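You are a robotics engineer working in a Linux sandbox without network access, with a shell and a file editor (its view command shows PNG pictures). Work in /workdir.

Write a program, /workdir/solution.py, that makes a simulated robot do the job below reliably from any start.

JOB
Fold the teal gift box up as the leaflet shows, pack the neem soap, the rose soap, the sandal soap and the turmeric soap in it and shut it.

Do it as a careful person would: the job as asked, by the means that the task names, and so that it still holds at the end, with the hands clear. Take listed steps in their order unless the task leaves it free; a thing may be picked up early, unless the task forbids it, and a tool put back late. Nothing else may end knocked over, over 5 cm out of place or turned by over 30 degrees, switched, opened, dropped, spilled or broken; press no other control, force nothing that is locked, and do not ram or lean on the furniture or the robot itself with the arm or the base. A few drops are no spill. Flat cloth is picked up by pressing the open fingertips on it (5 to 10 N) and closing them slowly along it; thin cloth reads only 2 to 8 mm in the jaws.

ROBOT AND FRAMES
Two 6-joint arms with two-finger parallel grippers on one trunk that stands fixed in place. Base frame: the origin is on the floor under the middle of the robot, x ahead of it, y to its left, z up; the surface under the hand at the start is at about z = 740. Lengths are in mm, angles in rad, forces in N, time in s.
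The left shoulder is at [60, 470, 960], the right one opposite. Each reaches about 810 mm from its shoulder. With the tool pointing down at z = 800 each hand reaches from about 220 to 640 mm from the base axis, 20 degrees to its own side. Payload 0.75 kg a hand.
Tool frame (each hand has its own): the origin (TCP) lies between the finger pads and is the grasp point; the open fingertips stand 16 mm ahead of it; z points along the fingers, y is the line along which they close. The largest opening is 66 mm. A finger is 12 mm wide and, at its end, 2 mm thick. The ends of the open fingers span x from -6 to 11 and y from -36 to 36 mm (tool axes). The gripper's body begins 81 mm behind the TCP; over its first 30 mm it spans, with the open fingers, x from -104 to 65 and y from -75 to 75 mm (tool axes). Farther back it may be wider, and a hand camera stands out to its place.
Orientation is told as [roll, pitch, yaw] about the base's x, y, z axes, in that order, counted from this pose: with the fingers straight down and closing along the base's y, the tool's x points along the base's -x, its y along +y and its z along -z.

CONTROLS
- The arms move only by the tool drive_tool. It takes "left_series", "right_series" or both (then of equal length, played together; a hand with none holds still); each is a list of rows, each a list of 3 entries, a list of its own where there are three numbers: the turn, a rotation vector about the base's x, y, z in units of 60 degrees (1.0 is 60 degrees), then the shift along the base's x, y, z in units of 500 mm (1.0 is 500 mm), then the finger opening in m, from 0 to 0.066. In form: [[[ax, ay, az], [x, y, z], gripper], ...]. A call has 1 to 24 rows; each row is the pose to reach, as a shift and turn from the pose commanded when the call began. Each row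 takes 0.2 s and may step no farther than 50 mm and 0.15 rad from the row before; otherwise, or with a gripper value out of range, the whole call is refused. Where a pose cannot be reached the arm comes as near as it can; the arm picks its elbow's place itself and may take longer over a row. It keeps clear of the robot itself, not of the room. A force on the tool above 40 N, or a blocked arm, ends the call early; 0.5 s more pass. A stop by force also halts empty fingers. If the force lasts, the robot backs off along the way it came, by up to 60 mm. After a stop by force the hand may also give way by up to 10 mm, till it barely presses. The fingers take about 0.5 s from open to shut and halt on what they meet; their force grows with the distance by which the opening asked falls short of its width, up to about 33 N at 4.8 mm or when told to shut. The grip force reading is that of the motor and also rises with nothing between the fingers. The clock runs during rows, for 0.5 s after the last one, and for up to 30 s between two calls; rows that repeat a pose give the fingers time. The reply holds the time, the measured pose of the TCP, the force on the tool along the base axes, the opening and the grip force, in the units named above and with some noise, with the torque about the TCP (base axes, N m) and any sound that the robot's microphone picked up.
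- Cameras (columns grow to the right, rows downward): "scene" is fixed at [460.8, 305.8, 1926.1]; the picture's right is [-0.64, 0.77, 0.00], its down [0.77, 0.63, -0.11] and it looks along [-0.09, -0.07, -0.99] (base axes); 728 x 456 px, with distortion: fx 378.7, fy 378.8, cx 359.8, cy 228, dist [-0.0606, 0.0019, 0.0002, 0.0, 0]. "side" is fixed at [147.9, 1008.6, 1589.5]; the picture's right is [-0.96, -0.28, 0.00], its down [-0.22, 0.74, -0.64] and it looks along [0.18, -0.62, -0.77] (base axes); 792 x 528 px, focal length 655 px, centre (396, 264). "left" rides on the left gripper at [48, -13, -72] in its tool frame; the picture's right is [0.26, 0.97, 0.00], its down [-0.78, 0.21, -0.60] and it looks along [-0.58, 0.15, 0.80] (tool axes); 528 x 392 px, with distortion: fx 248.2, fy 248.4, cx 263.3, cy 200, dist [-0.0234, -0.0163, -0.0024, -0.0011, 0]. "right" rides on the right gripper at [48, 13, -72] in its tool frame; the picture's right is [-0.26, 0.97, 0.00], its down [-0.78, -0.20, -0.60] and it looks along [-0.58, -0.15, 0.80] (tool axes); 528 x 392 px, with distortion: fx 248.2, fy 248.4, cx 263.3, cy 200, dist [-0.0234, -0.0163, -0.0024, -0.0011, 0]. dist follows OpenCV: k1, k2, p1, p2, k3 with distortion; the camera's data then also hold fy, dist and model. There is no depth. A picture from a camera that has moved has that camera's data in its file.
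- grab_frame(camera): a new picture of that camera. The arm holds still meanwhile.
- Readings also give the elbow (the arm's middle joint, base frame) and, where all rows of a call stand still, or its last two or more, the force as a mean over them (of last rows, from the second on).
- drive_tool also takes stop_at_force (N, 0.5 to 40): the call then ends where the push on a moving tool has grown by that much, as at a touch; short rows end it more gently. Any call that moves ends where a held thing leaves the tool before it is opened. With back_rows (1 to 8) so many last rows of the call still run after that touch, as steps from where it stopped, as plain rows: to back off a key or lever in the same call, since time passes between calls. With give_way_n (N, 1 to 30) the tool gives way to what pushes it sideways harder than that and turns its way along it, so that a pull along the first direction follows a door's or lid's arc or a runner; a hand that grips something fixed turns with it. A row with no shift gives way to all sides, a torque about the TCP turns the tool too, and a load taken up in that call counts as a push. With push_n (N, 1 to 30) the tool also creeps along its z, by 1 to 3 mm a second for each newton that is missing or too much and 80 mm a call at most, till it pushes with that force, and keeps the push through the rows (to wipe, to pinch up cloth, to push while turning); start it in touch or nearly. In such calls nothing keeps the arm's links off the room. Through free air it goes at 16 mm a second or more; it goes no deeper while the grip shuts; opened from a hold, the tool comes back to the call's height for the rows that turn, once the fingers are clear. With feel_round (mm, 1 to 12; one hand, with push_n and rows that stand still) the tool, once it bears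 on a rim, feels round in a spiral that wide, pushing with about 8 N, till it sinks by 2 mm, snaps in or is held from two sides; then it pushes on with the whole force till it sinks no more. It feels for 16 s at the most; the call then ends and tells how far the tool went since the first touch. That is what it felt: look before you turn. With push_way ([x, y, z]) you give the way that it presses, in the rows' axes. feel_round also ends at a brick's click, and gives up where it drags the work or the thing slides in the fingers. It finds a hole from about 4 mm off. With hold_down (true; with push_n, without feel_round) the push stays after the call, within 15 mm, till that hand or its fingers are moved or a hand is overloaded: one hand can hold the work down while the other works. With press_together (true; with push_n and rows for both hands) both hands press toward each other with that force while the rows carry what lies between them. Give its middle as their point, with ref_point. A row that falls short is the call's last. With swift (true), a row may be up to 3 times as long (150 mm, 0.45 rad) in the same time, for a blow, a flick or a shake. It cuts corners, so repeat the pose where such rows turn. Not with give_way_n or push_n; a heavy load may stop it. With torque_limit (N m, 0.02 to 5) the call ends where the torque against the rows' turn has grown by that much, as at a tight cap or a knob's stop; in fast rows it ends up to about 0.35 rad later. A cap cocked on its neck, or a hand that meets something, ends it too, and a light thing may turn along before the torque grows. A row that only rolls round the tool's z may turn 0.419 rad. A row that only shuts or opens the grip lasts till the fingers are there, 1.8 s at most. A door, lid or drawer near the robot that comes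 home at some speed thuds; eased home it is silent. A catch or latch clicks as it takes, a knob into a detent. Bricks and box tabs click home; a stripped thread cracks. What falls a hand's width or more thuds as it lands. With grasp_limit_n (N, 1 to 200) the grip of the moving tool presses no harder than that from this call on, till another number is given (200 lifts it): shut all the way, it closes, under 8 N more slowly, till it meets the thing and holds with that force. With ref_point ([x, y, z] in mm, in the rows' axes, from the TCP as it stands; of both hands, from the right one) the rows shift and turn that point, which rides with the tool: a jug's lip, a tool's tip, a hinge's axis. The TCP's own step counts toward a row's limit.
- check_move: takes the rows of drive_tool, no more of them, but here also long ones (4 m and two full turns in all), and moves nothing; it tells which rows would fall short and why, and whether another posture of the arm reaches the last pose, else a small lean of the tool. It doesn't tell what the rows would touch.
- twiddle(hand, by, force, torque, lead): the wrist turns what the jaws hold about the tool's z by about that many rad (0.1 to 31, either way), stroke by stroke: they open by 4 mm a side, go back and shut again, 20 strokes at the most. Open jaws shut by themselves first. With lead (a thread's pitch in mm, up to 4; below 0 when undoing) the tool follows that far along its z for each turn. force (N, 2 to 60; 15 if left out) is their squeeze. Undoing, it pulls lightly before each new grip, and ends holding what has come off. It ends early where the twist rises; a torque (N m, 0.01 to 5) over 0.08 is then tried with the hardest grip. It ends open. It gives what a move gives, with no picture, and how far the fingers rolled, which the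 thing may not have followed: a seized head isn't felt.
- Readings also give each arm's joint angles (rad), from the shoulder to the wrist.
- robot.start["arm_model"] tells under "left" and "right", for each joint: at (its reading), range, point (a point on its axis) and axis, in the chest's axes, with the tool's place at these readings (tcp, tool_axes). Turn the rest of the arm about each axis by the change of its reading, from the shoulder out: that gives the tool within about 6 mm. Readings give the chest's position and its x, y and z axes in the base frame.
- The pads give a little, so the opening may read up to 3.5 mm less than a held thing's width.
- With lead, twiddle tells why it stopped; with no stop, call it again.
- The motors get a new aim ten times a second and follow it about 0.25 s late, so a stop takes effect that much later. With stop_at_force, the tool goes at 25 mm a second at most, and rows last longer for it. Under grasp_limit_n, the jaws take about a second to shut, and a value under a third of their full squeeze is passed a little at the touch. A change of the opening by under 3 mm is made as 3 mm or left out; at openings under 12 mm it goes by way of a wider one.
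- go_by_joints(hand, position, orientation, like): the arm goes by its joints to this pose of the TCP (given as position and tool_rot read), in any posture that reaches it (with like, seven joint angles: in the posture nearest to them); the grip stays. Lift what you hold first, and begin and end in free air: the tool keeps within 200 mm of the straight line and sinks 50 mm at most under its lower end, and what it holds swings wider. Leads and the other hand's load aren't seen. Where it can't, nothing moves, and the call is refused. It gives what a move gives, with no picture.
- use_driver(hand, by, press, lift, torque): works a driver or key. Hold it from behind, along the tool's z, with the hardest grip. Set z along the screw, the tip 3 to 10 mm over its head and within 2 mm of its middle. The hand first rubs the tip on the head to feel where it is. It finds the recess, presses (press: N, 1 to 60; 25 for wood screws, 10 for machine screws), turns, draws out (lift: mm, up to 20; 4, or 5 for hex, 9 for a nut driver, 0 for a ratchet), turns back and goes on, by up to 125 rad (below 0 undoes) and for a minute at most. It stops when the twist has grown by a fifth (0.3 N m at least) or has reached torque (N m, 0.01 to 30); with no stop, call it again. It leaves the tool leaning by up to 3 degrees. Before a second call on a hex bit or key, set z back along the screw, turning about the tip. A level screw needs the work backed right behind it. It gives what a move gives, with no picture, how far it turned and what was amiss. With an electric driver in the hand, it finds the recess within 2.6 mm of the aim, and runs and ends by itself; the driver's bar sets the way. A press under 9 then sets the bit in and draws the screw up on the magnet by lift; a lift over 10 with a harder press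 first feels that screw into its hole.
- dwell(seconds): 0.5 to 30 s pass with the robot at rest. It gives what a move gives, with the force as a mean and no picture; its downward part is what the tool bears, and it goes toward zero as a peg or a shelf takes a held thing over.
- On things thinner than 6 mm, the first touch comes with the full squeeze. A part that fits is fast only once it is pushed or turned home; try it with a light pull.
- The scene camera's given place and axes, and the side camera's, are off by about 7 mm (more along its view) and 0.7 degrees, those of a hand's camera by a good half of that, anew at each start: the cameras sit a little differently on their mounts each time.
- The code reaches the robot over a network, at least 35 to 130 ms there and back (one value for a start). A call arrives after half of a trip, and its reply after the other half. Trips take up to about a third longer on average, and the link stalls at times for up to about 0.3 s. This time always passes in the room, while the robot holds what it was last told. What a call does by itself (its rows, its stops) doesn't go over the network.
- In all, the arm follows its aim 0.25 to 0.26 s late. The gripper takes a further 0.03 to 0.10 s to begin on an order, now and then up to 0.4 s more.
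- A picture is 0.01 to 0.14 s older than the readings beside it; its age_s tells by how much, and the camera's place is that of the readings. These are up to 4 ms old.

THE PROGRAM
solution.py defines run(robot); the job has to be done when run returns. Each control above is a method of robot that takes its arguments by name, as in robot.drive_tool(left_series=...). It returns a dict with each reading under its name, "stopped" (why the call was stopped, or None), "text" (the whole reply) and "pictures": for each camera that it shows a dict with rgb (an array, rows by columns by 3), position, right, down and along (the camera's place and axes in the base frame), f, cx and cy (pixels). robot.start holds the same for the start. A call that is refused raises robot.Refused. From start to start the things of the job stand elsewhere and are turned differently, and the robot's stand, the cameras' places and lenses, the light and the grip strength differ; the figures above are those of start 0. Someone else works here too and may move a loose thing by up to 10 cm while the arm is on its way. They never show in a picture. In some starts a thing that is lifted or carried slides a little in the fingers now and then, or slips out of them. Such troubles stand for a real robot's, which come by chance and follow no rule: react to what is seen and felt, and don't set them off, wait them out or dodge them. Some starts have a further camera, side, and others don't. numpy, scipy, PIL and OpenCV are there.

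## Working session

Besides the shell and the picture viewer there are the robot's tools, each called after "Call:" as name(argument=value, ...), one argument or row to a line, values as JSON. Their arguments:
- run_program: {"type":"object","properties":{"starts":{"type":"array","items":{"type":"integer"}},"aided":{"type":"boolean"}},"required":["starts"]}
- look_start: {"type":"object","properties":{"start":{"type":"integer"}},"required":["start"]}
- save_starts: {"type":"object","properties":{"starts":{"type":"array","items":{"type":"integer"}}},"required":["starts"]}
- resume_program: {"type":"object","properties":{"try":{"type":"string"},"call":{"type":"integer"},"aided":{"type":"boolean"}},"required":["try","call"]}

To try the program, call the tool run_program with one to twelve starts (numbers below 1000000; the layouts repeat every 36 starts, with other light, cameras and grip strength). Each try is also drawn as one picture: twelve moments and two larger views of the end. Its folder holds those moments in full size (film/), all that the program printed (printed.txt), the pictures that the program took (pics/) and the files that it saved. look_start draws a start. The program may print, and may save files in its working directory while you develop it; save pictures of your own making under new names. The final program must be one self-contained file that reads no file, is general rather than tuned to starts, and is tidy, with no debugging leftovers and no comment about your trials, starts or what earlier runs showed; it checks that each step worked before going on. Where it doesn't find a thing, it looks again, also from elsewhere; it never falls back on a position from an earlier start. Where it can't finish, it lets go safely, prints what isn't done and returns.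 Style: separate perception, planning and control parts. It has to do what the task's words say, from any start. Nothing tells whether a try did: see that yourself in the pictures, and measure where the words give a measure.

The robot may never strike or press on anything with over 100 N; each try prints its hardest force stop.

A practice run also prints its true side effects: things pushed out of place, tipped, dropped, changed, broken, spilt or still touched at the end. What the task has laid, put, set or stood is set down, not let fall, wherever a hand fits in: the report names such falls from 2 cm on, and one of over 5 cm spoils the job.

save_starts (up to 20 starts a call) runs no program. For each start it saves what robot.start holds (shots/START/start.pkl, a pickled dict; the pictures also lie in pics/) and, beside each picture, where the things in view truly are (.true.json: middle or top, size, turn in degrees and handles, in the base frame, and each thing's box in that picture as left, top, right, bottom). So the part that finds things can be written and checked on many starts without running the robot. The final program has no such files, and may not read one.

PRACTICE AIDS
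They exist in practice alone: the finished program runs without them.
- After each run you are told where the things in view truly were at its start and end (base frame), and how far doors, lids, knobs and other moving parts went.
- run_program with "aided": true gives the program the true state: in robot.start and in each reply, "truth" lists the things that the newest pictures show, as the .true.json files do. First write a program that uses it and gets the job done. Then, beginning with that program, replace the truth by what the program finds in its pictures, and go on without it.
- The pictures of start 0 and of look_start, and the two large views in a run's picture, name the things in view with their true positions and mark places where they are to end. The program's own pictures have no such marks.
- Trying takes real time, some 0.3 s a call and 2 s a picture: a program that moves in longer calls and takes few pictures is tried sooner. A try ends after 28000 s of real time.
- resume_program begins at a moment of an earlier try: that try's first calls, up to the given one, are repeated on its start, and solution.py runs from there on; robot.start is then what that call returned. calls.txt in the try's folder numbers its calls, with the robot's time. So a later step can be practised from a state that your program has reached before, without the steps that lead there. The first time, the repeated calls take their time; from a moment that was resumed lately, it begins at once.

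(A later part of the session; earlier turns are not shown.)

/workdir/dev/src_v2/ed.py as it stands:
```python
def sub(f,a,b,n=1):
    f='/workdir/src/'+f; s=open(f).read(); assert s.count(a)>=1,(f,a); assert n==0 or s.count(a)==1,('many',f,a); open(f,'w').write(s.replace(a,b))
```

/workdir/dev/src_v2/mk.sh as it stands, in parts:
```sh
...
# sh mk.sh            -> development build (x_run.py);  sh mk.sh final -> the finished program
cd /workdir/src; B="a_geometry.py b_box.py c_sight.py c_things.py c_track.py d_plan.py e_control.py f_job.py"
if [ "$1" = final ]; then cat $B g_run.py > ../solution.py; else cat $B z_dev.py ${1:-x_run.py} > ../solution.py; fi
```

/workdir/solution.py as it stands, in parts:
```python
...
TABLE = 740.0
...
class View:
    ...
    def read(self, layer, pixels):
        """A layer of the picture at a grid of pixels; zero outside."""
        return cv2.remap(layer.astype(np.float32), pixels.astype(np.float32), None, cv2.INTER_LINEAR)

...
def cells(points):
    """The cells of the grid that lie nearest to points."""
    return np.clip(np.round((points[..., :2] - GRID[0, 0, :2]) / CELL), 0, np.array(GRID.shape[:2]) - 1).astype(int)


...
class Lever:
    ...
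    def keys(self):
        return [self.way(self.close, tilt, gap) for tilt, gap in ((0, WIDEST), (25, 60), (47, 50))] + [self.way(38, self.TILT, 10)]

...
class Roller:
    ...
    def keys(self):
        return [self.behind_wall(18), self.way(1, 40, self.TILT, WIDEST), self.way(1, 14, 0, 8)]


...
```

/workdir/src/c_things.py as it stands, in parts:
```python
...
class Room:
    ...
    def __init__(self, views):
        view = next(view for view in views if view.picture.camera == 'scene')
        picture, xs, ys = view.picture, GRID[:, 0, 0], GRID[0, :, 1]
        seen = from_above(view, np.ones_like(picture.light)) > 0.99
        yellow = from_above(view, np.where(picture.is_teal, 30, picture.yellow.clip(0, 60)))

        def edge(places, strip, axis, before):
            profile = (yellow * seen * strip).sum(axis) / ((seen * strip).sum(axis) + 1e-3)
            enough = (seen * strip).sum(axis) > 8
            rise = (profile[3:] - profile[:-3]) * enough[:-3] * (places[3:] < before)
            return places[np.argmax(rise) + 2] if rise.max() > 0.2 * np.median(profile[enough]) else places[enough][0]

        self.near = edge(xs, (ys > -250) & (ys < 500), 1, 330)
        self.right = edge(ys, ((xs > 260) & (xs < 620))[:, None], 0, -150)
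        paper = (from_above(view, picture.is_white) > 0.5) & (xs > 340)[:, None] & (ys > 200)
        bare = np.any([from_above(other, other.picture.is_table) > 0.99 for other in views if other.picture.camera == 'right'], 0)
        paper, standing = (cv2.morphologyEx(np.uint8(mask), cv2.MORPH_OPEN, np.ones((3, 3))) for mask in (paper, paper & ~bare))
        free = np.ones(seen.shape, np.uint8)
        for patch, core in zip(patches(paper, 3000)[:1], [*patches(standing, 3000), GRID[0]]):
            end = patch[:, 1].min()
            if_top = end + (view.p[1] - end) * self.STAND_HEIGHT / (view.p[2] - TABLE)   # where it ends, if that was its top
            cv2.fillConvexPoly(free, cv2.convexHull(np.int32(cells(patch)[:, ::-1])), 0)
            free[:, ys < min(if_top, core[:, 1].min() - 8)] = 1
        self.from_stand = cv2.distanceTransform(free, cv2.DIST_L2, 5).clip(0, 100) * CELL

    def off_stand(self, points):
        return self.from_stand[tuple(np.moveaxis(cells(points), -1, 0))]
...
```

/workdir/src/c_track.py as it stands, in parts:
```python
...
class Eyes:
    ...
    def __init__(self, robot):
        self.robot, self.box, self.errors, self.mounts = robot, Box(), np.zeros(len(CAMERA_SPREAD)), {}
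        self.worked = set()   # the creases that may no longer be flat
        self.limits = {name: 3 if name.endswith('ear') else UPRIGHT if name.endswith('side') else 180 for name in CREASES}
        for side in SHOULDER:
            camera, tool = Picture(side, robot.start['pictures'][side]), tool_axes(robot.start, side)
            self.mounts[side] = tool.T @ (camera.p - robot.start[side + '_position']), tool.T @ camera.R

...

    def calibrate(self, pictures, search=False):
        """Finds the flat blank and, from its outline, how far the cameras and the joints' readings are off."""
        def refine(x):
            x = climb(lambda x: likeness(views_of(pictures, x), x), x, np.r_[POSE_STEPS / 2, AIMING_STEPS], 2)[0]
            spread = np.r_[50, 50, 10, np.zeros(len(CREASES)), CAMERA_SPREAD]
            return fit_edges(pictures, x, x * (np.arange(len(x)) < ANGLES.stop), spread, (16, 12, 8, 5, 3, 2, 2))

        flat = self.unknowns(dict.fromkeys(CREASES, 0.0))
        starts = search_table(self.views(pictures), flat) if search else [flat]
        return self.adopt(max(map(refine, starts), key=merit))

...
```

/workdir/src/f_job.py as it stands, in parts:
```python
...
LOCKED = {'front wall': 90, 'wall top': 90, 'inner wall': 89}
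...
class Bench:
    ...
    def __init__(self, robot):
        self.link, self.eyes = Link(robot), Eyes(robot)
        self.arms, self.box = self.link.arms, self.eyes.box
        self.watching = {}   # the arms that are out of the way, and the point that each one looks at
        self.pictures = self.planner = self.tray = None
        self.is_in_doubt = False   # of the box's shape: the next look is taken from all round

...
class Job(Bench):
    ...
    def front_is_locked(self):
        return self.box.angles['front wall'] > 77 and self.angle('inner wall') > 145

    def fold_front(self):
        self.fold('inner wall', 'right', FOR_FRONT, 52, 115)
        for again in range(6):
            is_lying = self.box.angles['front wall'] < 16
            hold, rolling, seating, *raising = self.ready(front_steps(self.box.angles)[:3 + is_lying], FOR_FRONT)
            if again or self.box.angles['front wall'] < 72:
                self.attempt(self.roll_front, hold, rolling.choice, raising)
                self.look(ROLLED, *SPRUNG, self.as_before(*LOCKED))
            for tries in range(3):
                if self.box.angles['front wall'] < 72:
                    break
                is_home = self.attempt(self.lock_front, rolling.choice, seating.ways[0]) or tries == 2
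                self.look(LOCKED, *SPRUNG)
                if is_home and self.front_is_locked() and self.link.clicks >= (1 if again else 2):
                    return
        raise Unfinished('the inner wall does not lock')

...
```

```bash
cd /workdir/src; python3 - <<'E'
exec(open('ed.py').read())
sub('f_job.py',"""                if is_home and self.front_is_locked() and self.link.clicks >= (1 if again else 2):
                    return
""","""                if is_home and self.front_is_locked() and self.link.clicks >= (1 if again else 2):
                    return self.eyes.settle(LOCKED)
""")
sub('c_track.py','''    def calibrate(self, pictures, search=False):
''','''    def settle(self, angles):
        """Creases that are locked at these angles need not be looked for again."""
        self.box.angles.update(angles)
        self.worked -= angles.keys()

    def calibrate(self, pictures, search=False):
''')
sub('c_things.py',"""            end = patch[:, 1].min()
            if_top = end + (view.p[1] - end) * self.STAND_HEIGHT / (view.p[2] - TABLE)   # where it ends, if that was its top
            cv2.fillConvexPoly(free, cv2.convexHull(np.int32(cells(patch)[:, ::-1])), 0)
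            free[:, ys < min(if_top, core[:, 1].min() - 8)] = 1
""","""            cv2.fillConvexPoly(free, cv2.convexHull(np.int32(cells(patch)[:, ::-1])), 0)
            end = patch[:, 1].min()
            most_hidden = (view.p[1] - end) * self.STAND_HEIGHT / (view.p[2] - TABLE)
            free[:, ys < min(end + most_hidden, core[:, 1].min() - 8)] = 1
""")
sub('c_track.py',"self.worked = set()   # the creases that may no longer be flat","self.worked = set()   # the creases that may lie at any angle up to their limit")
sub('f_job.py',"self.is_in_doubt = False   # of the box's shape: the next look is taken from all round","self.is_in_doubt = False   # whether the box's shape is in doubt, so that the next look is taken from all round")
E
sh mk.sh final; cd ..; diff dev/final_v2.py solution.py; awk 'length>135' solution.py | wc -l; python3 -m pyflakes solution.py 2>/dev/null; python3 src/mock.py 3 22 2>&1 | cut -c1-230
```

```text
6c6
< from collections import namedtuple
---
> from collections import Counter, namedtuple
639c639,641
<     """The near and the right edge of the table, and the leaflet's stand, as seen from above."""
---
>     """The near and the right edge of the table, and the leaflet's stand, as seen from above.
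>     Beside its right end the stand may hide bare table from the scene camera; the right hand's camera tells how much."""
>     STAND_HEIGHT = 260.0
641c643,644
<     def __init__(self, view):
---
>     def __init__(self, views):
>         view = next(view for view in views if view.picture.camera == 'scene')
655c658,659
<         paper = cv2.morphologyEx(np.uint8(paper), cv2.MORPH_OPEN, np.ones((3, 3)))
---
>         bare = np.any([from_above(other, other.picture.is_table) > 0.99 for other in views if other.picture.camera == 'right'], 0)
>         paper, standing = (cv2.morphologyEx(np.uint8(mask), cv2.MORPH_OPEN, np.ones((3, 3))) for mask in (paper, paper & ~bare))
657c661
<         for patch in patches(paper, 3000)[:1]:
---
>         for patch, core in zip(patches(paper, 3000)[:1], [*patches(standing, 3000), GRID[0]]):
658a663,665
>             end = patch[:, 1].min()
>             most_hidden = (view.p[1] - end) * self.STAND_HEIGHT / (view.p[2] - TABLE)
>             free[:, ys < min(end + most_hidden, core[:, 1].min() - 8)] = 1
673a681
> UPRIGHT = 92   # no side or ear stays bent farther than this; and till it is turned in, an ear is bent only outwards
705c713,714
<         self.worked = set()   # the creases that may no longer be flat
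---
>         self.worked = set()   # the creases that may lie at any angle up to their limit
>         self.limits = {name: 3 if name.endswith('ear') else UPRIGHT if name.endswith('side') else 180 for name in CREASES}
726,727c735,736
<             self.box.pose, self.box.angles = fit.x[POSE].copy(), dict(zip(CREASES, fit.x[ANGLES]))
<             self.errors = fit.x[ANGLES.stop:]
---
>             self.box.pose, self.errors = fit.x[POSE].copy(), fit.x[ANGLES.stop:]
>             self.box.angles = {name: min(fit.x[ANGLE[name]], self.limits[name]) for name in CREASES}
729a739,743
>     def settle(self, angles):
>         """Creases that are locked at these angles need not be looked for again."""
>         self.box.angles.update(angles)
>         self.worked -= angles.keys()
> 
737c751,752
<         starts = search_table(self.views(pictures), self.unknowns()) if search else [self.unknowns()]
---
>         flat = self.unknowns(dict.fromkeys(CREASES, 0.0))
>         starts = search_table(self.views(pictures), flat) if search else [flat]
745c760
<         freedom = np.array([name in loose for name in CREASES])
---
>         freedom, limits = np.array([name in loose for name in CREASES]), vec(*self.limits.values())
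749,750c764,766
<             change = np.abs(x - expected)[ANGLES]
<             return likeness(views, x) - np.where(freedom, 0.8 * change, np.minimum(6 * change, 120 + 0.5 * change)).sum()
---
>             change, excess = np.abs(x - expected)[ANGLES], np.maximum(x[ANGLES] - limits, 0)
>             doubt = np.where(freedom, 0.8 * change, np.minimum(6 * change, 120 + 0.5 * change)) + 100 * excess
>             return likeness(views, x) - doubt.sum()
1093a1110,1114
> def lookout_ways(sides, lookouts, targets):
>     return {side: [watching_way(x, sign(side) * y, height, target) for x, y, height in lookouts for target in targets]
>             for side in sides}
> 
> 
1344a1366,1368
>     def can_reach(self, way):
>         return joint_margin(self.joints_for(way.p, way.R, 0.0)) > 0.02
> 
1497a1522
>         self.is_in_doubt = False   # whether the box's shape is in doubt, so that the next look is taken from all round
1545a1571
>         self.is_in_doubt = True
1549a1576
>         self.is_in_doubt = False
1563c1590,1594
<         self.pictures = self.eyes.shoot('scene', *free)
---
>         if self.is_in_doubt:   # a panel that is seen edge-on is easily misjudged
>             self.is_in_doubt, guesses = False, [*guesses, self.as_before(*self.eyes.worked)]
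>             self.pictures = self.pictures_from(lookout_ways(self.arms, LOOKOUTS, [self.box.middle()]))
>         else:
>             self.pictures = self.eyes.shoot('scene', *free)
1573,1575c1604,1605
<         for x, y, height in LOOKOUTS:
<             self.pictures = self.pictures_from({side: [watching_way(x, sign(side) * y, height, target) for target in targets]
<                                                 for side in sides})
---
>         for lookout in LOOKOUTS:
>             self.pictures = self.pictures_from(lookout_ways(sides, [lookout], targets))
1585c1615
<             for way in ways:
---
>             for way in filter(self.arms[side].can_reach, ways):
1641c1671
<         self.grip(arm, option.ways[0], 25)
---
>         self.grip(arm, option.ways[0], 25, 46)
1673c1703
<         self.home, self.turned_ears = None, set()
---
>         self.home, self.ear_turns = None, Counter()
1695c1725
<         self.planner = Planner(Room(self.eyes.views(self.pictures)[-len(CAMERAS)]))
---
>         self.planner = Planner(Room(self.eyes.views(self.pictures)))
1775a1806,1810
>     def ear_is_in(self, name, tries):
>         """An ear whose turn was broken off springs back too far, and would jam the wall beside it."""
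>         turns = self.ear_turns[name]
>         return self.box.angles[name] > (74 if turns < 2 else 62) and (turns > 0 or tries > 7)
> 
1777d1811
<         """An ear whose turn was broken off is turned anew: it springs back too far, and would jam the wall beside it."""
1779,1781c1813,1817
<         for tries in range(9):
<             todo = {side: [name for name in names if self.box.angles[name] < 74 or (name not in self.turned_ears and tries < 6)]
<                     for side, names in EARS.items()}
---
>         for tries in range(12):
>             if not all(self.ear_is_in(name, tries) for name in self.ear_turns):
>                 self.is_in_doubt = True
>                 self.look()
>             todo = {side: [name for name in names if not self.ear_is_in(name, tries)] for side, names in EARS.items()}
1799c1835,1836
<             self.grip(arm, there[0], 14, 38)
---
>             self.grip(arm, there[0], 14, 46)
>             self.eyes.limits[name] = UPRIGHT
1802c1839
<             self.turned_ears.add(name)
---
>             self.ear_turns[name] += 1
1827c1864
<                     return
---
>                     return self.eyes.settle(LOCKED)
0
3 466 1200 head 1264 0.32 carry_soap T680,-200 s320,70,3 P B B c370,-50,30 P B B c350,0,90 T T c340,-60,95 P B B R c350,-10,112 P B B B c340,-10,72 P B P B R S T490,-240 C p372,88,72 T560,-85 ok
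MOCK blocked close_lid a wing has caught on a side [400. -60.  95.]
22 452 1155 head 1247 0.41 carry_soap T640,-220 s330,80,9 P B B c370,-50,30 P B B c350,0,90 T T c340,-60,95 P B B R c350,-10,112 P B B B c340,-10,72 P B P B c400,-60,95 R S T510,-280 p391,39,95 T524,-159 ok
```

```bash
cd /workdir; cp solution.py dev/final_v3.py; rm -rf dev/src_v3; cp -r src dev/src_v3
```

```text
(no output)
```

Call:
run_program(
  starts=[1033,1034,1041,1043,1044,1045,1046,1047,1048,1049,1050,1051],
)

```text
start 1033: the program ran to its end; ended at 1578 s after 760 calls; force stops 0; side effects: none; picture: runs/116_start1033/film.png
truly, at the start (base frame, mm): teal gift box middle [324.0, 86.0, 741.0], turned -86.0 degrees; neem soap middle [350.0, -369.0, 754.0], turned 112.0 degrees; teal gift box inside top [326.0, 86.0, 743.0], turned -86.0 degrees; rose soap middle [430.0, -341.0, 754.0], turned 107.0 degrees; sandal soap middle [316.0, -271.0, 754.0], turned 105.0 degrees; turmeric soap middle [396.0, -243.0, 754.0], turned 111.0 degrees; teal gift box right side middle [332.0, -39.0, 741.0], turned to 0.0 degrees (shut 90.0, open 0.0); teal gift box right front ear middle [240.0, -45.0, 741.0], turned to -0.0 degrees (shut 90.0, open 0.0); teal gift box front wall middle [234.0, 81.0, 741.0], turned to -0.0 degrees (shut 90.0, open 0.0); teal gift box wall top middle [206.0, 79.0, 741.0], turned to -0.0 degrees (shut 90.0, open 0.0); teal gift box right back ear middle [422.0, -33.0, 741.0], turned to 0.0 degrees (shut 90.0, open 0.0); teal gift box inner wall middle [180.0, 77.0, 741.0], turned to -0.0 degrees (shut 90.0, open 0.0); teal gift box back wall middle [415.0, 92.0, 741.0], turned to -0.0 degrees (shut 90.0, open 0.0); teal gift box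 right lid wing middle [510.0, -17.0, 741.0], turned to 0.0 degrees (shut 90.0, open 0.0); teal gift box left side middle [317.0, 212.0, 741.0], turned to 0.0 degrees (shut 90.0, open 0.0); teal gift box left front ear middle [224.0, 206.0, 741.0], turned to -0.0 degrees (shut 90.0, open 0.0)
truly, at the end (base frame, mm): teal gift box middle [339.0, -33.0, 742.0], turned -19.0 degrees; neem soap middle [295.0, -31.0, 754.0], turned 160.0 degrees; teal gift box inside top [339.0, -31.0, 743.0], turned -19.0 degrees; rose soap middle [372.0, -59.0, 754.0], turned -19.0 degrees; sandal soap middle [312.0, 18.0, 753.0], turned 160.0 degrees; turmeric soap middle [389.0, -10.0, 753.0], turned 162.0 degrees; guest soap tray middle [385.0, -303.0, 747.0], turned 19.0 degrees; teal gift box right front ear middle [386.0, -116.0, 765.0], turned to 89.6 degrees (shut 90.0, open 0.0); teal gift box wall top middle [318.0, -93.0, 789.0], turned to 94.9 degrees (shut 90.0, open 0.0); teal gift box right side middle [434.0, -66.0, 766.0], turned to 90.2 degrees (shut 90.0, open 0.0); teal gift box right lid wing middle [431.0, -60.0, 771.0], turned to 91.5 degrees (shut 90.0, open 0.0); teal gift box front wall middle [317.0, -96.0, 766.0], turned to 89.4 degrees (shut 90.0, open 0.0); teal gift box lid flap middle [320.0, -85.0, 769.0], turned to 87.1 degrees (shut 90.0, open 0.0); teal gift box inner wall middle [319.0, -89.0, 765.0], turned to 84.2 degrees (shut 90.0, open 0.0); teal gift box lid middle [341.0, -26.0, 789.0], turned to 92.6 degrees (shut 90.0, open 0.0); teal gift box left front ear middle [249.0, -69.0, 765.0], turned to 89.6 degrees (shut 90.0, open 0.0)
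truly, parts that move: teal gift box right side turns from 90 (shut) to 0 (open) degrees: 0 at the start, 0 to 144.5 on the way, 90.2 at the end; teal gift box right front ear turns from 90 (shut) to 0 (open) degrees: -0 at the start, -23.1 to 147 on the way, 89.6 at the end; teal gift box front wall turns from 90 (shut) to 0 (open) degrees: -0 at the start, -0.7 to 90.6 on the way, 89.4 at the end; teal gift box wall top turns from 90 (shut) to 0 (open) degrees: -0 at the start, -0.1 to 110.7 on the way, 94.9 at the end; teal gift box right back ear turns from 90 (shut) to 0 (open) degrees: 0 at the start, -23 to 149.1 on the way, 89.5 at the end; teal gift box inner wall turns from 90 (shut) to 0 (open) degrees: -0 at the start, -2.7 to 110 on the way, 84.2 at the end; teal gift box back wall turns from 90 (shut) to 0 (open) degrees: -0 at the start, -0.4 to 90.5 on the way, 88.1 at the end; teal gift box right lid wing turns from 90 (shut) to 0 (open) degrees: 0 at the start, 0 to 154.6 on the way, 91.5 at the end
The box is folded, packed and shut.

start 1034: the program ran to its end; ended at 1560 s after 757 calls; force stops 0; side effects: none; picture: runs/116_start1034/film.png
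truly, at the start (base frame, mm): teal gift box middle [366.0, 150.0, 741.0], turned -97.0 degrees; neem soap middle [426.0, -270.0, 754.0], turned -176.0 degrees; teal gift box inside top [368.0, 149.0, 743.0], turned -97.0 degrees; rose soap middle [424.0, -186.0, 754.0], turned 179.0 degrees; sandal soap middle [322.0, -273.0, 754.0], turned 177.0 degrees; turmeric soap middle [320.0, -189.0, 754.0], turned -177.0 degrees; teal gift box right side middle [350.0, 25.0, 741.0], turned to 0.0 degrees (shut 90.0, open 0.0); teal gift box right front ear middle [259.0, 37.0, 741.0], turned to -0.0 degrees (shut 90.0, open 0.0); teal gift box right back ear middle [440.0, 14.0, 741.0], turned to 0.0 degrees (shut 90.0, open 0.0); guest soap tray middle [373.0, -229.0, 747.0], turned 91.0 degrees; teal gift box front wall middle [276.0, 161.0, 741.0], turned to -0.0 degrees (shut 90.0, open 0.0); teal gift box back wall middle [456.0, 138.0, 741.0], turned to -0.0 degrees (shut 90.0, open 0.0); teal gift box wall top middle [249.0, 164.0, 741.0], turned to -0.0 degrees (shut 90.0, open 0.0); teal gift box inner wall middle [222.0, 168.0, 741.0], turned to -0.0 degrees (shut 90.0, open 0.0); teal gift box right lid wing middle [529.0, 13.0, 741.0], turned to 0.0 degrees (shut 90.0, open 0.0); teal gift box lid middle [541.0, 128.0, 741.0], turned to -0.0 degrees (shut 90.0, open 0.0)
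truly, at the end (base frame, mm): teal gift box middle [361.0, -56.0, 741.0], turned 3.0 degrees; neem soap middle [321.0, -76.0, 753.0], turned -178.0 degrees; teal gift box inside top [361.0, -54.0, 743.0], turned 3.0 degrees; rose soap middle [403.0, -70.0, 753.0], turned 4.0 degrees; sandal soap middle [319.0, -23.0, 753.0], turned -177.0 degrees; turmeric soap middle [401.0, -18.0, 753.0], turned 3.0 degrees; guest soap tray middle [377.0, -235.0, 747.0], turned 91.0 degrees; teal gift box wall top middle [365.0, -119.0, 789.0], turned to 91.4 degrees (shut 90.0, open 0.0); teal gift box right front ear middle [437.0, -115.0, 766.0], turned to 89.6 degrees (shut 90.0, open 0.0); teal gift box front wall middle [365.0, -123.0, 766.0], turned to 89.4 degrees (shut 90.0, open 0.0); teal gift box inner wall middle [364.0, -115.0, 766.0], turned to 87.8 degrees (shut 90.0, open 0.0); teal gift box lid flap middle [364.0, -112.0, 770.0], turned to 89.4 degrees (shut 90.0, open 0.0); teal gift box left front ear middle [292.0, -123.0, 766.0], turned to 89.6 degrees (shut 90.0, open 0.0); teal gift box right lid wing middle [458.0, -48.0, 772.0], turned to 89.8 degrees (shut 90.0, open 0.0); teal gift box right side middle [463.0, -50.0, 766.0], turned to 89.3 degrees (shut 90.0, open 0.0); teal gift box lid middle [361.0, -50.0, 789.0], turned to 90.6 degrees (shut 90.0, open 0.0)
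truly, parts that move: teal gift box right side turns from 90 (shut) to 0 (open) degrees: 0 at the start, 0 to 142 on the way, 89.3 at the end; teal gift box right front ear turns from 90 (shut) to 0 (open) degrees: -0 at the start, -16.6 to 148.9 on the way, 89.6 at the end; teal gift box right back ear turns from 90 (shut) to 0 (open) degrees: 0 at the start, -16.6 to 148.1 on the way, 89.6 at the end; teal gift box front wall turns from 90 (shut) to 0 (open) degrees: -0 at the start, -1 to 90.5 on the way, 89.4 at the end; teal gift box back wall turns from 90 (shut) to 0 (open) degrees: -0 at the start, -0.8 to 90.5 on the way, 90.1 at the end; teal gift box wall top turns from 90 (shut) to 0 (open) degrees: -0 at the start, -0.1 to 101.2 on the way, 91.4 at the end; teal gift box inner wall turns from 90 (shut) to 0 (open) degrees: -0 at the start, -3.4 to 110.4 on the way, 87.8 at the end; teal gift box right lid wing turns from 90 (shut) to 0 (open) degrees: 0 at the start, 0 to 153 on the way, 89.8 at the end
The box is folded, packed and shut.

start 1041: the program ran to its end; ended at 1467 s after 714 calls; force stops 0; side effects: soap dish was pushed out of place; picture: runs/116_start1041/film.png
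truly, at the start (base frame, mm): teal gift box middle [409.0, 319.0, 741.0], turned -86.0 degrees; neem soap middle [429.0, -127.0, 754.0], turned -174.0 degrees; teal gift box inside top [411.0, 319.0, 743.0], turned -86.0 degrees; rose soap middle [425.0, -43.0, 754.0], turned -179.0 degrees; sandal soap middle [325.0, -132.0, 754.0], turned 179.0 degrees; turmeric soap middle [321.0, -48.0, 754.0], turned -175.0 degrees; teal gift box right front ear middle [325.0, 188.0, 741.0], turned to -0.0 degrees (shut 90.0, open 0.0); teal gift box right side middle [417.0, 194.0, 741.0], turned to 0.0 degrees (shut 90.0, open 0.0); teal gift box front wall middle [318.0, 313.0, 741.0], turned to -0.0 degrees (shut 90.0, open 0.0); guest soap tray middle [375.0, -88.0, 747.0], turned 93.0 degrees; teal gift box wall top middle [291.0, 312.0, 741.0], turned to -0.0 degrees (shut 90.0, open 0.0); teal gift box inner wall middle [264.0, 310.0, 741.0], turned to -0.0 degrees (shut 90.0, open 0.0); teal gift box right back ear middle [507.0, 200.0, 741.0], turned to 0.0 degrees (shut 90.0, open 0.0); teal gift box back wall middle [500.0, 325.0, 741.0], turned to -0.0 degrees (shut 90.0, open 0.0); teal gift box left front ear middle [308.0, 438.0, 741.0], turned to -0.0 degrees (shut 90.0, open 0.0); teal gift box left side middle [401.0, 445.0, 741.0], turned to 0.0 degrees (shut 90.0, open 0.0)
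truly, at the end (base frame, mm): teal gift box middle [346.0, -24.0, 741.0], turned 5.0 degrees; neem soap middle [307.0, -46.0, 753.0], turned -177.0 degrees; teal gift box inside top [345.0, -22.0, 743.0], turned 5.0 degrees; rose soap middle [390.0, -36.0, 753.0], turned 4.0 degrees; sandal soap middle [300.0, 5.0, 753.0], turned 6.0 degrees; turmeric soap middle [409.0, -171.0, 754.0], turned -176.0 degrees; guest soap tray middle [462.0, -211.0, 747.0], turned 92.0 degrees; teal gift box lid flap middle [330.0, 159.0, 883.0], turned to 51.3 degrees (shut 90.0, open 0.0); teal gift box wall top middle [351.0, -87.0, 790.0], turned to 90.5 degrees (shut 90.0, open 0.0); teal gift box right front ear middle [423.0, -81.0, 765.0], turned to 89.6 degrees (shut 90.0, open 0.0); teal gift box front wall middle [351.0, -90.0, 766.0], turned to 89.4 degrees (shut 90.0, open 0.0); teal gift box inner wall middle [350.0, -83.0, 766.0], turned to 88.7 degrees (shut 90.0, open 0.0); teal gift box lid middle [333.0, 120.0, 819.0], turned to 3.3 degrees (shut 90.0, open 0.0); teal gift box left lid wing middle [227.0, 102.0, 831.0], turned to 52.2 degrees (shut 90.0, open 0.0); teal gift box left front ear middle [279.0, -93.0, 765.0], turned to 89.6 degrees (shut 90.0, open 0.0); teal gift box right lid wing middle [431.0, 117.0, 834.0], turned to 91.0 degrees (shut 90.0, open 0.0)
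truly, parts that move: teal gift box right front ear turns from 90 (shut) to 0 (open) degrees: -0 at the start, -21.8 to 149.1 on the way, 89.6 at the end; teal gift box right side turns from 90 (shut) to 0 (open) degrees: 0 at the start, 0 to 144 on the way, 90.5 at the end; teal gift box front wall turns from 90 (shut) to 0 (open) degrees: -0 at the start, -2.1 to 90.7 on the way, 89.4 at the end; teal gift box wall top turns from 90 (shut) to 0 (open) degrees: -0 at the start, -0.2 to 110.1 on the way, 90.5 at the end; teal gift box inner wall turns from 90 (shut) to 0 (open) degrees: -0 at the start, -3.9 to 108.7 on the way, 88.7 at the end; teal gift box right back ear turns from 90 (shut) to 0 (open) degrees: 0 at the start, -21.8 to 149.3 on the way, 87 at the end; teal gift box back wall turns from 90 (shut) to 0 (open) degrees: -0 at the start, -3 to 90.5 on the way, 43.3 at the end; teal gift box left front ear turns from 90 (shut) to 0 (open) degrees: -0 at the start, -23.2 to 151.2 on the way, 89.6 at the end
Given up on packing the soaps: the sandal soap is not in the box.
Not done: packing the soaps, shutting the lid, putting the tray back, pressing the lid home.

start 1043: the program ran to its end; ended at 482 s after 248 calls; force stops 1, the hardest at 40 N; side effects: soap dish was pushed out of place; gift box is still touched; picture: runs/116_start1043/film.png
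truly, at the start (base frame, mm): teal gift box middle [292.0, 153.0, 741.0], turned -74.0 degrees; neem soap middle [520.0, -205.0, 754.0], turned -177.0 degrees; teal gift box inside top [293.0, 153.0, 743.0], turned -74.0 degrees; rose soap middle [519.0, -121.0, 754.0], turned 178.0 degrees; sandal soap middle [416.0, -205.0, 754.0], turned 176.0 degrees; turmeric soap middle [415.0, -121.0, 754.0], turned -178.0 degrees; teal gift box back wall middle [379.0, 177.0, 741.0], turned to -0.0 degrees (shut 90.0, open 0.0); teal gift box right back ear middle [413.0, 56.0, 741.0], turned to 0.0 degrees (shut 90.0, open 0.0); teal gift box lid middle [461.0, 200.0, 741.0], turned to -0.0 degrees (shut 90.0, open 0.0); teal gift box right lid wing middle [495.0, 91.0, 741.0], turned to 0.0 degrees (shut 90.0, open 0.0); teal gift box right side middle [326.0, 32.0, 741.0], turned to 0.0 degrees (shut 90.0, open 0.0); guest soap tray middle [467.0, -163.0, 747.0], turned 90.0 degrees; teal gift box left back ear middle [345.0, 298.0, 741.0], turned to 0.0 degrees (shut 90.0, open 0.0); teal gift box lid flap middle [539.0, 222.0, 741.0], turned to 0.0 degrees (shut 90.0, open 0.0); teal gift box left lid wing middle [433.0, 312.0, 741.0], turned to 0.0 degrees (shut 90.0, open 0.0); teal gift box front wall middle [204.0, 128.0, 741.0], turned to -0.0 degrees (shut 90.0, open 0.0)
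truly, at the end (base frame, mm): teal gift box middle [541.0, -378.0, 1065.0], turned -154.0 degrees; neem soap middle [651.0, -306.0, 754.0], turned -177.0 degrees; teal gift box inside top [540.0, -379.0, 1066.0], turned -154.0 degrees; rose soap middle [650.0, -222.0, 754.0], turned 178.0 degrees; sandal soap middle [547.0, -306.0, 754.0], turned 176.0 degrees; turmeric soap middle [546.0, -222.0, 754.0], turned -178.0 degrees; teal gift box right side middle [483.0, -403.0, 959.0], turned to 25.2 degrees (shut 90.0, open 0.0); teal gift box right front ear middle [470.0, -312.0, 945.0], turned to 0.3 degrees (shut 90.0, open 0.0); teal gift box front wall middle [529.0, -289.0, 1051.0], turned to 0.1 degrees (shut 90.0, open 0.0); teal gift box wall top middle [525.0, -262.0, 1047.0], turned to -0.0 degrees (shut 90.0, open 0.0); teal gift box right back ear middle [496.0, -491.0, 973.0], turned to 0.0 degrees (shut 90.0, open 0.0); teal gift box inner wall middle [521.0, -236.0, 1043.0], turned to 0.0 degrees (shut 90.0, open 0.0); teal gift box back wall middle [554.0, -466.0, 1079.0], turned to -0.8 degrees (shut 90.0, open 0.0); teal gift box left side middle [561.0, -359.0, 1168.0], turned to 84.9 degrees (shut 90.0, open 0.0); teal gift box left front ear middle [550.0, -268.0, 1157.0], turned to -7.7 degrees (shut 90.0, open 0.0); teal gift box right lid wing middle [522.0, -575.0, 989.0], turned to 0.4 degrees (shut 90.0, open 0.0)
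truly, parts that move: teal gift box back wall turns from 90 (shut) to 0 (open) degrees: -0 at the start, -0.8 to -0 on the way, -0.8 at the end; teal gift box right back ear turns from 90 (shut) to 0 (open) degrees: 0 at the start, 0 to 0.1 on the way, 0 at the end; teal gift box lid turns from 90 (shut) to 0 (open) degrees: -0 at the start, -0.1 to 0.2 on the way, -0.1 at the end; teal gift box right lid wing turns from 90 (shut) to 0 (open) degrees: 0 at the start, 0 to 0.4 on the way, 0.4 at the end; teal gift box right side turns from 90 (shut) to 0 (open) degrees: 0 at the start, 0 to 57.7 on the way, 25.2 at the end; teal gift box left back ear turns from 90 (shut) to 0 (open) degrees: 0 at the start, -21.5 to 0 on the way, -7.6 at the end; teal gift box lid flap turns from 90 (shut) to 0 (open) degrees: 0 at the start, 0 to 0 on the way, 0 at the end; teal gift box left lid wing turns from 90 (shut) to 0 (open) degrees: 0 at the start, 0 to 0.1 on the way, 0.1 at the end
Given up on folding the sides up: the box is not to be seen.
Not done: folding the sides up, folding the ears in, locking the front wall, creasing the wings and the flap, folding the back wall up, packing the soaps, shutting the lid, putting the tray back, pressing the lid home.

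start 1044: the program ran to its end; ended at 1646 s after 770 calls; force stops 0; side effects: none; picture: runs/116_start1044/film.png
truly, at the start (base frame, mm): teal gift box middle [264.0, 216.0, 741.0], turned -86.0 degrees; neem soap middle [388.0, -247.0, 754.0], turned 155.0 degrees; teal gift box inside top [266.0, 216.0, 743.0], turned -86.0 degrees; rose soap middle [428.0, -173.0, 754.0], turned 150.0 degrees; sandal soap middle [297.0, -199.0, 754.0], turned 148.0 degrees; turmeric soap middle [336.0, -124.0, 754.0], turned 154.0 degrees; teal gift box right back ear middle [363.0, 96.0, 741.0], turned to 0.0 degrees (shut 90.0, open 0.0); teal gift box back wall middle [355.0, 222.0, 741.0], turned to -0.0 degrees (shut 90.0, open 0.0); teal gift box right lid wing middle [451.0, 113.0, 741.0], turned to 0.0 degrees (shut 90.0, open 0.0); teal gift box lid middle [440.0, 227.0, 741.0], turned to -0.0 degrees (shut 90.0, open 0.0); teal gift box right side middle [273.0, 90.0, 741.0], turned to 0.0 degrees (shut 90.0, open 0.0); teal gift box lid flap middle [521.0, 233.0, 741.0], turned to 0.0 degrees (shut 90.0, open 0.0); guest soap tray middle [362.0, -186.0, 747.0], turned 62.0 degrees; teal gift box left lid wing middle [435.0, 342.0, 741.0], turned to 0.0 degrees (shut 90.0, open 0.0); teal gift box left back ear middle [346.0, 347.0, 741.0], turned to 0.0 degrees (shut 90.0, open 0.0); teal gift box right front ear middle [181.0, 84.0, 741.0], turned to -0.0 degrees (shut 90.0, open 0.0)
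truly, at the end (base frame, mm): teal gift box middle [357.0, 48.0, 741.0], turned 3.0 degrees; neem soap middle [315.0, 28.0, 753.0], turned -178.0 degrees; teal gift box inside top [356.0, 50.0, 743.0], turned 3.0 degrees; rose soap middle [396.0, 32.0, 753.0], turned 5.0 degrees; sandal soap middle [315.0, 80.0, 753.0], turned -178.0 degrees; turmeric soap middle [393.0, 84.0, 753.0], turned 4.0 degrees; guest soap tray middle [372.0, -195.0, 747.0], turned 61.0 degrees; teal gift box wall top middle [360.0, -16.0, 789.0], turned to 91.8 degrees (shut 90.0, open 0.0); teal gift box right front ear middle [432.0, -12.0, 766.0], turned to 89.6 degrees (shut 90.0, open 0.0); teal gift box left back ear middle [279.0, 107.0, 766.0], turned to 89.6 degrees (shut 90.0, open 0.0); teal gift box front wall middle [360.0, -19.0, 766.0], turned to 89.4 degrees (shut 90.0, open 0.0); teal gift box back wall middle [353.0, 114.0, 766.0], turned to 90.0 degrees (shut 90.0, open 0.0); teal gift box inner wall middle [360.0, -12.0, 766.0], turned to 87.3 degrees (shut 90.0, open 0.0); teal gift box lid flap middle [359.0, -8.0, 770.0], turned to 90.0 degrees (shut 90.0, open 0.0); box leaflet middle [577.0, 610.0, 873.0], turned -99.0 degrees; teal gift box right back ear middle [428.0, 115.0, 766.0], turned to 89.6 degrees (shut 90.0, open 0.0)
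truly, parts that move: teal gift box right back ear turns from 90 (shut) to 0 (open) degrees: 0 at the start, -20.5 to 148 on the way, 89.6 at the end; teal gift box back wall turns from 90 (shut) to 0 (open) degrees: -0 at the start, -0.5 to 90.5 on the way, 90 at the end; teal gift box right lid wing turns from 90 (shut) to 0 (open) degrees: 0 at the start, 0 to 152.9 on the way, 88.8 at the end; teal gift box lid turns from 90 (shut) to 0 (open) degrees: -0 at the start, -0 to 90.1 on the way, 90.1 at the end; teal gift box right side turns from 90 (shut) to 0 (open) degrees: 0 at the start, 0 to 143.4 on the way, 89.4 at the end; teal gift box lid flap turns from 90 (shut) to 0 (open) degrees: 0 at the start, 0 to 130.2 on the way, 90 at the end; teal gift box left lid wing turns from 90 (shut) to 0 (open) degrees: 0 at the start, 0 to 99.5 on the way, 87.7 at the end; teal gift box left back ear turns from 90 (shut) to 0 (open) degrees: 0 at the start, -26.2 to 151.8 on the way, 89.6 at the end
The box is folded, packed and shut.

start 1045: the program ran to its end; ended at 1594 s after 770 calls; force stops 1, the hardest at 40 N; side effects: none; picture: runs/116_start1045/film.png
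truly, at the start (base frame, mm): teal gift box middle [298.0, 139.0, 741.0], turned -88.0 degrees; neem soap middle [380.0, -218.0, 754.0], turned 73.0 degrees; teal gift box inside top [300.0, 139.0, 743.0], turned -88.0 degrees; rose soap middle [459.0, -246.0, 754.0], turned 68.0 degrees; sandal soap middle [415.0, -120.0, 754.0], turned 66.0 degrees; turmeric soap middle [494.0, -148.0, 754.0], turned 72.0 degrees; teal gift box back wall middle [389.0, 142.0, 741.0], turned to -0.0 degrees (shut 90.0, open 0.0); teal gift box right side middle [304.0, 13.0, 741.0], turned to 0.0 degrees (shut 90.0, open 0.0); teal gift box right back ear middle [394.0, 17.0, 741.0], turned to 0.0 degrees (shut 90.0, open 0.0); teal gift box front wall middle [208.0, 135.0, 741.0], turned to -0.0 degrees (shut 90.0, open 0.0); teal gift box lid middle [474.0, 146.0, 741.0], turned to -0.0 degrees (shut 90.0, open 0.0); teal gift box left side middle [293.0, 264.0, 741.0], turned to 0.0 degrees (shut 90.0, open 0.0); teal gift box wall top middle [180.0, 133.0, 741.0], turned to -0.0 degrees (shut 90.0, open 0.0); teal gift box left back ear middle [383.0, 268.0, 741.0], turned to 0.0 degrees (shut 90.0, open 0.0); teal gift box right front ear middle [211.0, 9.0, 741.0], turned to -0.0 degrees (shut 90.0, open 0.0); guest soap tray middle [437.0, -183.0, 747.0], turned -20.0 degrees
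truly, at the end (base frame, mm): teal gift box middle [364.0, 59.0, 741.0], turned -19.0 degrees; neem soap middle [318.0, 56.0, 753.0], turned -20.0 degrees; teal gift box inside top [365.0, 60.0, 743.0], turned -19.0 degrees; rose soap middle [399.0, 29.0, 753.0], turned 162.0 degrees; sandal soap middle [334.0, 106.0, 753.0], turned 160.0 degrees; turmeric soap middle [414.0, 81.0, 753.0], turned 163.0 degrees; guest soap tray middle [439.0, -180.0, 747.0], turned -20.0 degrees; teal gift box left back ear middle [314.0, 143.0, 766.0], turned to 89.5 degrees (shut 90.0, open 0.0); teal gift box right front ear middle [413.0, -24.0, 766.0], turned to 89.6 degrees (shut 90.0, open 0.0); teal gift box wall top middle [344.0, -1.0, 789.0], turned to 93.6 degrees (shut 90.0, open 0.0); teal gift box left lid wing middle [273.0, 93.0, 770.0], turned to 87.8 degrees (shut 90.0, open 0.0); teal gift box back wall middle [386.0, 122.0, 766.0], turned to 88.7 degrees (shut 90.0, open 0.0); teal gift box left side middle [268.0, 91.0, 766.0], turned to 89.6 degrees (shut 90.0, open 0.0); teal gift box front wall middle [343.0, -5.0, 766.0], turned to 89.4 degrees (shut 90.0, open 0.0); teal gift box inner wall middle [345.0, 2.0, 766.0], turned to 85.6 degrees (shut 90.0, open 0.0)
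truly, parts that move: teal gift box back wall turns from 90 (shut) to 0 (open) degrees: -0 at the start, -5.7 to 90.5 on the way, 88.7 at the end; teal gift box right side turns from 90 (shut) to 0 (open) degrees: 0 at the start, 0 to 143.6 on the way, 89.6 at the end; teal gift box right back ear turns from 90 (shut) to 0 (open) degrees: 0 at the start, -21 to 148.7 on the way, 89.5 at the end; teal gift box front wall turns from 90 (shut) to 0 (open) degrees: -0 at the start, -1 to 90.6 on the way, 89.4 at the end; teal gift box lid turns from 90 (shut) to 0 (open) degrees: -0 at the start, -0.1 to 92.6 on the way, 92.6 at the end; teal gift box left side turns from 90 (shut) to 0 (open) degrees: 0 at the start, 0 to 148.7 on the way, 89.6 at the end; teal gift box wall top turns from 90 (shut) to 0 (open) degrees: -0 at the start, -0.1 to 106.7 on the way, 93.6 at the end; teal gift box left back ear turns from 90 (shut) to 0 (open) degrees: 0 at the start, -41.7 to 148.5 on the way, 89.5 at the end
The box is folded, packed and shut.

start 1046: the program ran to its end; ended at 1553 s after 728 calls; force stops 0; side effects: none; picture: runs/116_start1046/film.png
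truly, at the start (base frame, mm): teal gift box middle [301.0, 260.0, 741.0], turned -107.0 degrees; neem soap middle [395.0, 9.0, 754.0], turned 3.0 degrees; teal gift box inside top [303.0, 259.0, 743.0], turned -107.0 degrees; rose soap middle [395.0, -75.0, 754.0], turned -2.0 degrees; sandal soap middle [499.0, 9.0, 754.0], turned -4.0 degrees; turmeric soap middle [499.0, -75.0, 754.0], turned 2.0 degrees; teal gift box right side middle [263.0, 140.0, 741.0], turned to 0.0 degrees (shut 90.0, open 0.0); teal gift box right back ear middle [349.0, 113.0, 741.0], turned to 0.0 degrees (shut 90.0, open 0.0); teal gift box back wall middle [388.0, 233.0, 741.0], turned to -0.0 degrees (shut 90.0, open 0.0); teal gift box right front ear middle [175.0, 168.0, 741.0], turned to -0.0 degrees (shut 90.0, open 0.0); teal gift box right lid wing middle [437.0, 97.0, 741.0], turned to 0.0 degrees (shut 90.0, open 0.0); teal gift box front wall middle [214.0, 287.0, 741.0], turned to -0.0 degrees (shut 90.0, open 0.0); teal gift box lid middle [469.0, 207.0, 741.0], turned to -0.0 degrees (shut 90.0, open 0.0); teal gift box wall top middle [188.0, 295.0, 741.0], turned to -0.0 degrees (shut 90.0, open 0.0); guest soap tray middle [447.0, -33.0, 747.0], turned -90.0 degrees; teal gift box inner wall middle [163.0, 303.0, 741.0], turned to -0.0 degrees (shut 90.0, open 0.0)
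truly, at the end (base frame, mm): teal gift box middle [412.0, 181.0, 741.0], turned -20.0 degrees; neem soap middle [368.0, 173.0, 753.0], turned -18.0 degrees; teal gift box inside top [412.0, 183.0, 743.0], turned -20.0 degrees; rose soap middle [440.0, 145.0, 753.0], turned 159.0 degrees; sandal soap middle [382.0, 228.0, 753.0], turned 164.0 degrees; turmeric soap middle [462.0, 200.0, 753.0], turned 159.0 degrees; teal gift box left back ear middle [363.0, 266.0, 765.0], turned to 89.4 degrees (shut 90.0, open 0.0); teal gift box left lid wing middle [321.0, 218.0, 771.0], turned to 87.9 degrees (shut 90.0, open 0.0); teal gift box left side middle [316.0, 215.0, 766.0], turned to 90.2 degrees (shut 90.0, open 0.0); teal gift box lid middle [414.0, 188.0, 789.0], turned to 92.7 degrees (shut 90.0, open 0.0); teal gift box back wall middle [434.0, 245.0, 766.0], turned to 87.4 degrees (shut 90.0, open 0.0); teal gift box left front ear middle [323.0, 146.0, 765.0], turned to 89.6 degrees (shut 90.0, open 0.0); guest soap tray middle [443.0, -39.0, 747.0], turned -92.0 degrees; teal gift box wall top middle [391.0, 122.0, 789.0], turned to 94.6 degrees (shut 90.0, open 0.0); teal gift box lid flap middle [393.0, 129.0, 769.0], turned to 86.8 degrees (shut 90.0, open 0.0); teal gift box right back ear middle [503.0, 216.0, 766.0], turned to 89.4 degrees (shut 90.0, open 0.0)
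truly, parts that move: teal gift box right side turns from 90 (shut) to 0 (open) degrees: 0 at the start, 0 to 146.6 on the way, 89.8 at the end; teal gift box right back ear turns from 90 (shut) to 0 (open) degrees: 0 at the start, -27.9 to 148.6 on the way, 89.4 at the end; teal gift box back wall turns from 90 (shut) to 0 (open) degrees: -0 at the start, -1.2 to 90.5 on the way, 87.4 at the end; teal gift box right front ear turns from 90 (shut) to 0 (open) degrees: -0 at the start, -27.9 to 147.9 on the way, 89.6 at the end; teal gift box right lid wing turns from 90 (shut) to 0 (open) degrees: 0 at the start, 0 to 159.9 on the way, 93.8 at the end; teal gift box front wall turns from 90 (shut) to 0 (open) degrees: -0 at the start, -0.4 to 90.6 on the way, 89.4 at the end; teal gift box lid turns from 90 (shut) to 0 (open) degrees: -0 at the start, -0.2 to 92.7 on the way, 92.7 at the end; teal gift box wall top turns from 90 (shut) to 0 (open) degrees: -0 at the start, -0.1 to 107.6 on the way, 94.6 at the end
The box is folded, packed and shut.

start 1047: the program ran to its end; ended at 1675 s after 774 calls; force stops 0; side effects: none; picture: runs/116_start1047/film.png
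truly, at the start (base frame, mm): teal gift box middle [389.0, 271.0, 741.0], turned -87.0 degrees; neem soap middle [533.0, -25.0, 754.0], turned -24.0 degrees; teal gift box inside top [390.0, 271.0, 743.0], turned -87.0 degrees; rose soap middle [495.0, -100.0, 754.0], turned -29.0 degrees; sandal soap middle [626.0, -71.0, 754.0], turned -31.0 degrees; turmeric soap middle [588.0, -146.0, 754.0], turned -25.0 degrees; teal gift box front wall middle [298.0, 266.0, 741.0], turned to -0.0 degrees (shut 90.0, open 0.0); teal gift box right side middle [395.0, 145.0, 741.0], turned to 0.0 degrees (shut 90.0, open 0.0); teal gift box right front ear middle [303.0, 140.0, 741.0], turned to -0.0 degrees (shut 90.0, open 0.0); teal gift box wall top middle [271.0, 264.0, 741.0], turned to -0.0 degrees (shut 90.0, open 0.0); teal gift box inner wall middle [244.0, 263.0, 741.0], turned to -0.0 degrees (shut 90.0, open 0.0); teal gift box back wall middle [479.0, 275.0, 741.0], turned to -0.0 degrees (shut 90.0, open 0.0); teal gift box right back ear middle [485.0, 150.0, 741.0], turned to 0.0 degrees (shut 90.0, open 0.0); teal gift box left side middle [382.0, 396.0, 741.0], turned to 0.0 degrees (shut 90.0, open 0.0); teal gift box left front ear middle [290.0, 391.0, 741.0], turned to -0.0 degrees (shut 90.0, open 0.0); teal gift box left back ear middle [472.0, 400.0, 741.0], turned to 0.0 degrees (shut 90.0, open 0.0)
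truly, at the end (base frame, mm): teal gift box middle [356.0, 68.0, 741.0], turned 3.0 degrees; neem soap middle [312.0, 48.0, 753.0], turned 3.0 degrees; teal gift box inside top [356.0, 70.0, 743.0], turned 3.0 degrees; rose soap middle [399.0, 53.0, 753.0], turned -176.0 degrees; sandal soap middle [311.0, 101.0, 753.0], turned 4.0 degrees; turmeric soap middle [394.0, 105.0, 753.0], turned -178.0 degrees; guest soap tray middle [562.0, -87.0, 747.0], turned -118.0 degrees; teal gift box left back ear middle [277.0, 127.0, 766.0], turned to 89.5 degrees (shut 90.0, open 0.0); teal gift box back wall middle [352.0, 135.0, 766.0], turned to 89.3 degrees (shut 90.0, open 0.0); teal gift box right back ear middle [426.0, 136.0, 766.0], turned to 89.5 degrees (shut 90.0, open 0.0); teal gift box wall top middle [359.0, 5.0, 789.0], turned to 91.4 degrees (shut 90.0, open 0.0); teal gift box right front ear middle [432.0, 9.0, 766.0], turned to 89.6 degrees (shut 90.0, open 0.0); teal gift box lid middle [355.0, 74.0, 790.0], turned to 90.6 degrees (shut 90.0, open 0.0); teal gift box front wall middle [360.0, 2.0, 766.0], turned to 89.4 degrees (shut 90.0, open 0.0)
truly, parts that move: teal gift box front wall turns from 90 (shut) to 0 (open) degrees: -0 at the start, -0.1 to 90.5 on the way, 89.4 at the end; teal gift box right side turns from 90 (shut) to 0 (open) degrees: 0 at the start, 0 to 142.7 on the way, 89.4 at the end; teal gift box right front ear turns from 90 (shut) to 0 (open) degrees: -0 at the start, -18.5 to 148.3 on the way, 89.6 at the end; teal gift box wall top turns from 90 (shut) to 0 (open) degrees: -0 at the start, -0.1 to 106.2 on the way, 91.4 at the end; teal gift box inner wall turns from 90 (shut) to 0 (open) degrees: -0 at the start,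 -2.7 to 111 on the way, 87.8 at the end; teal gift box back wall turns from 90 (shut) to 0 (open) degrees: -0 at the start, -0.7 to 90.5 on the way, 89.3 at the end; teal gift box right back ear turns from 90 (shut) to 0 (open) degrees: 0 at the start, -18.5 to 148.9 on the way, 89.5 at the end; teal gift box left side turns from 90 (shut) to 0 (open) degrees: 0 at the start, 0 to 151.4 on the way, 89.3 at the end
The box is folded, packed and shut.

start 1048: the program ran to its end; ended at 321 s after 160 calls; force stops 2, the hardest at 40 N; side effects: gift box flap is still touched; picture: runs/116_start1048/film.png
truly, at the start (base frame, mm): teal gift box middle [370.0, 152.0, 741.0], turned -70.0 degrees; neem soap middle [577.0, -205.0, 754.0], turned -64.0 degrees; teal gift box inside top [372.0, 153.0, 743.0], turned -70.0 degrees; rose soap middle [500.0, -238.0, 754.0], turned -69.0 degrees; sandal soap middle [618.0, -300.0, 754.0], turned -71.0 degrees; turmeric soap middle [541.0, -333.0, 754.0], turned -65.0 degrees; teal gift box right front ear middle [327.0, 3.0, 741.0], turned to -0.0 degrees (shut 90.0, open 0.0); teal gift box right side middle [414.0, 35.0, 741.0], turned to 0.0 degrees (shut 90.0, open 0.0); teal gift box front wall middle [285.0, 121.0, 741.0], turned to -0.0 degrees (shut 90.0, open 0.0); teal gift box wall top middle [260.0, 111.0, 741.0], turned to -0.0 degrees (shut 90.0, open 0.0); teal gift box inner wall middle [234.0, 102.0, 741.0], turned to -0.0 degrees (shut 90.0, open 0.0); teal gift box right back ear middle [499.0, 66.0, 741.0], turned to 0.0 degrees (shut 90.0, open 0.0); teal gift box back wall middle [455.0, 184.0, 741.0], turned to -0.0 degrees (shut 90.0, open 0.0); teal gift box left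 front ear middle [240.0, 238.0, 741.0], turned to -0.0 degrees (shut 90.0, open 0.0); teal gift box left side middle [327.0, 270.0, 741.0], turned to 0.0 degrees (shut 90.0, open 0.0); teal gift box right lid wing middle [578.0, 107.0, 741.0], turned to 0.0 degrees (shut 90.0, open 0.0)
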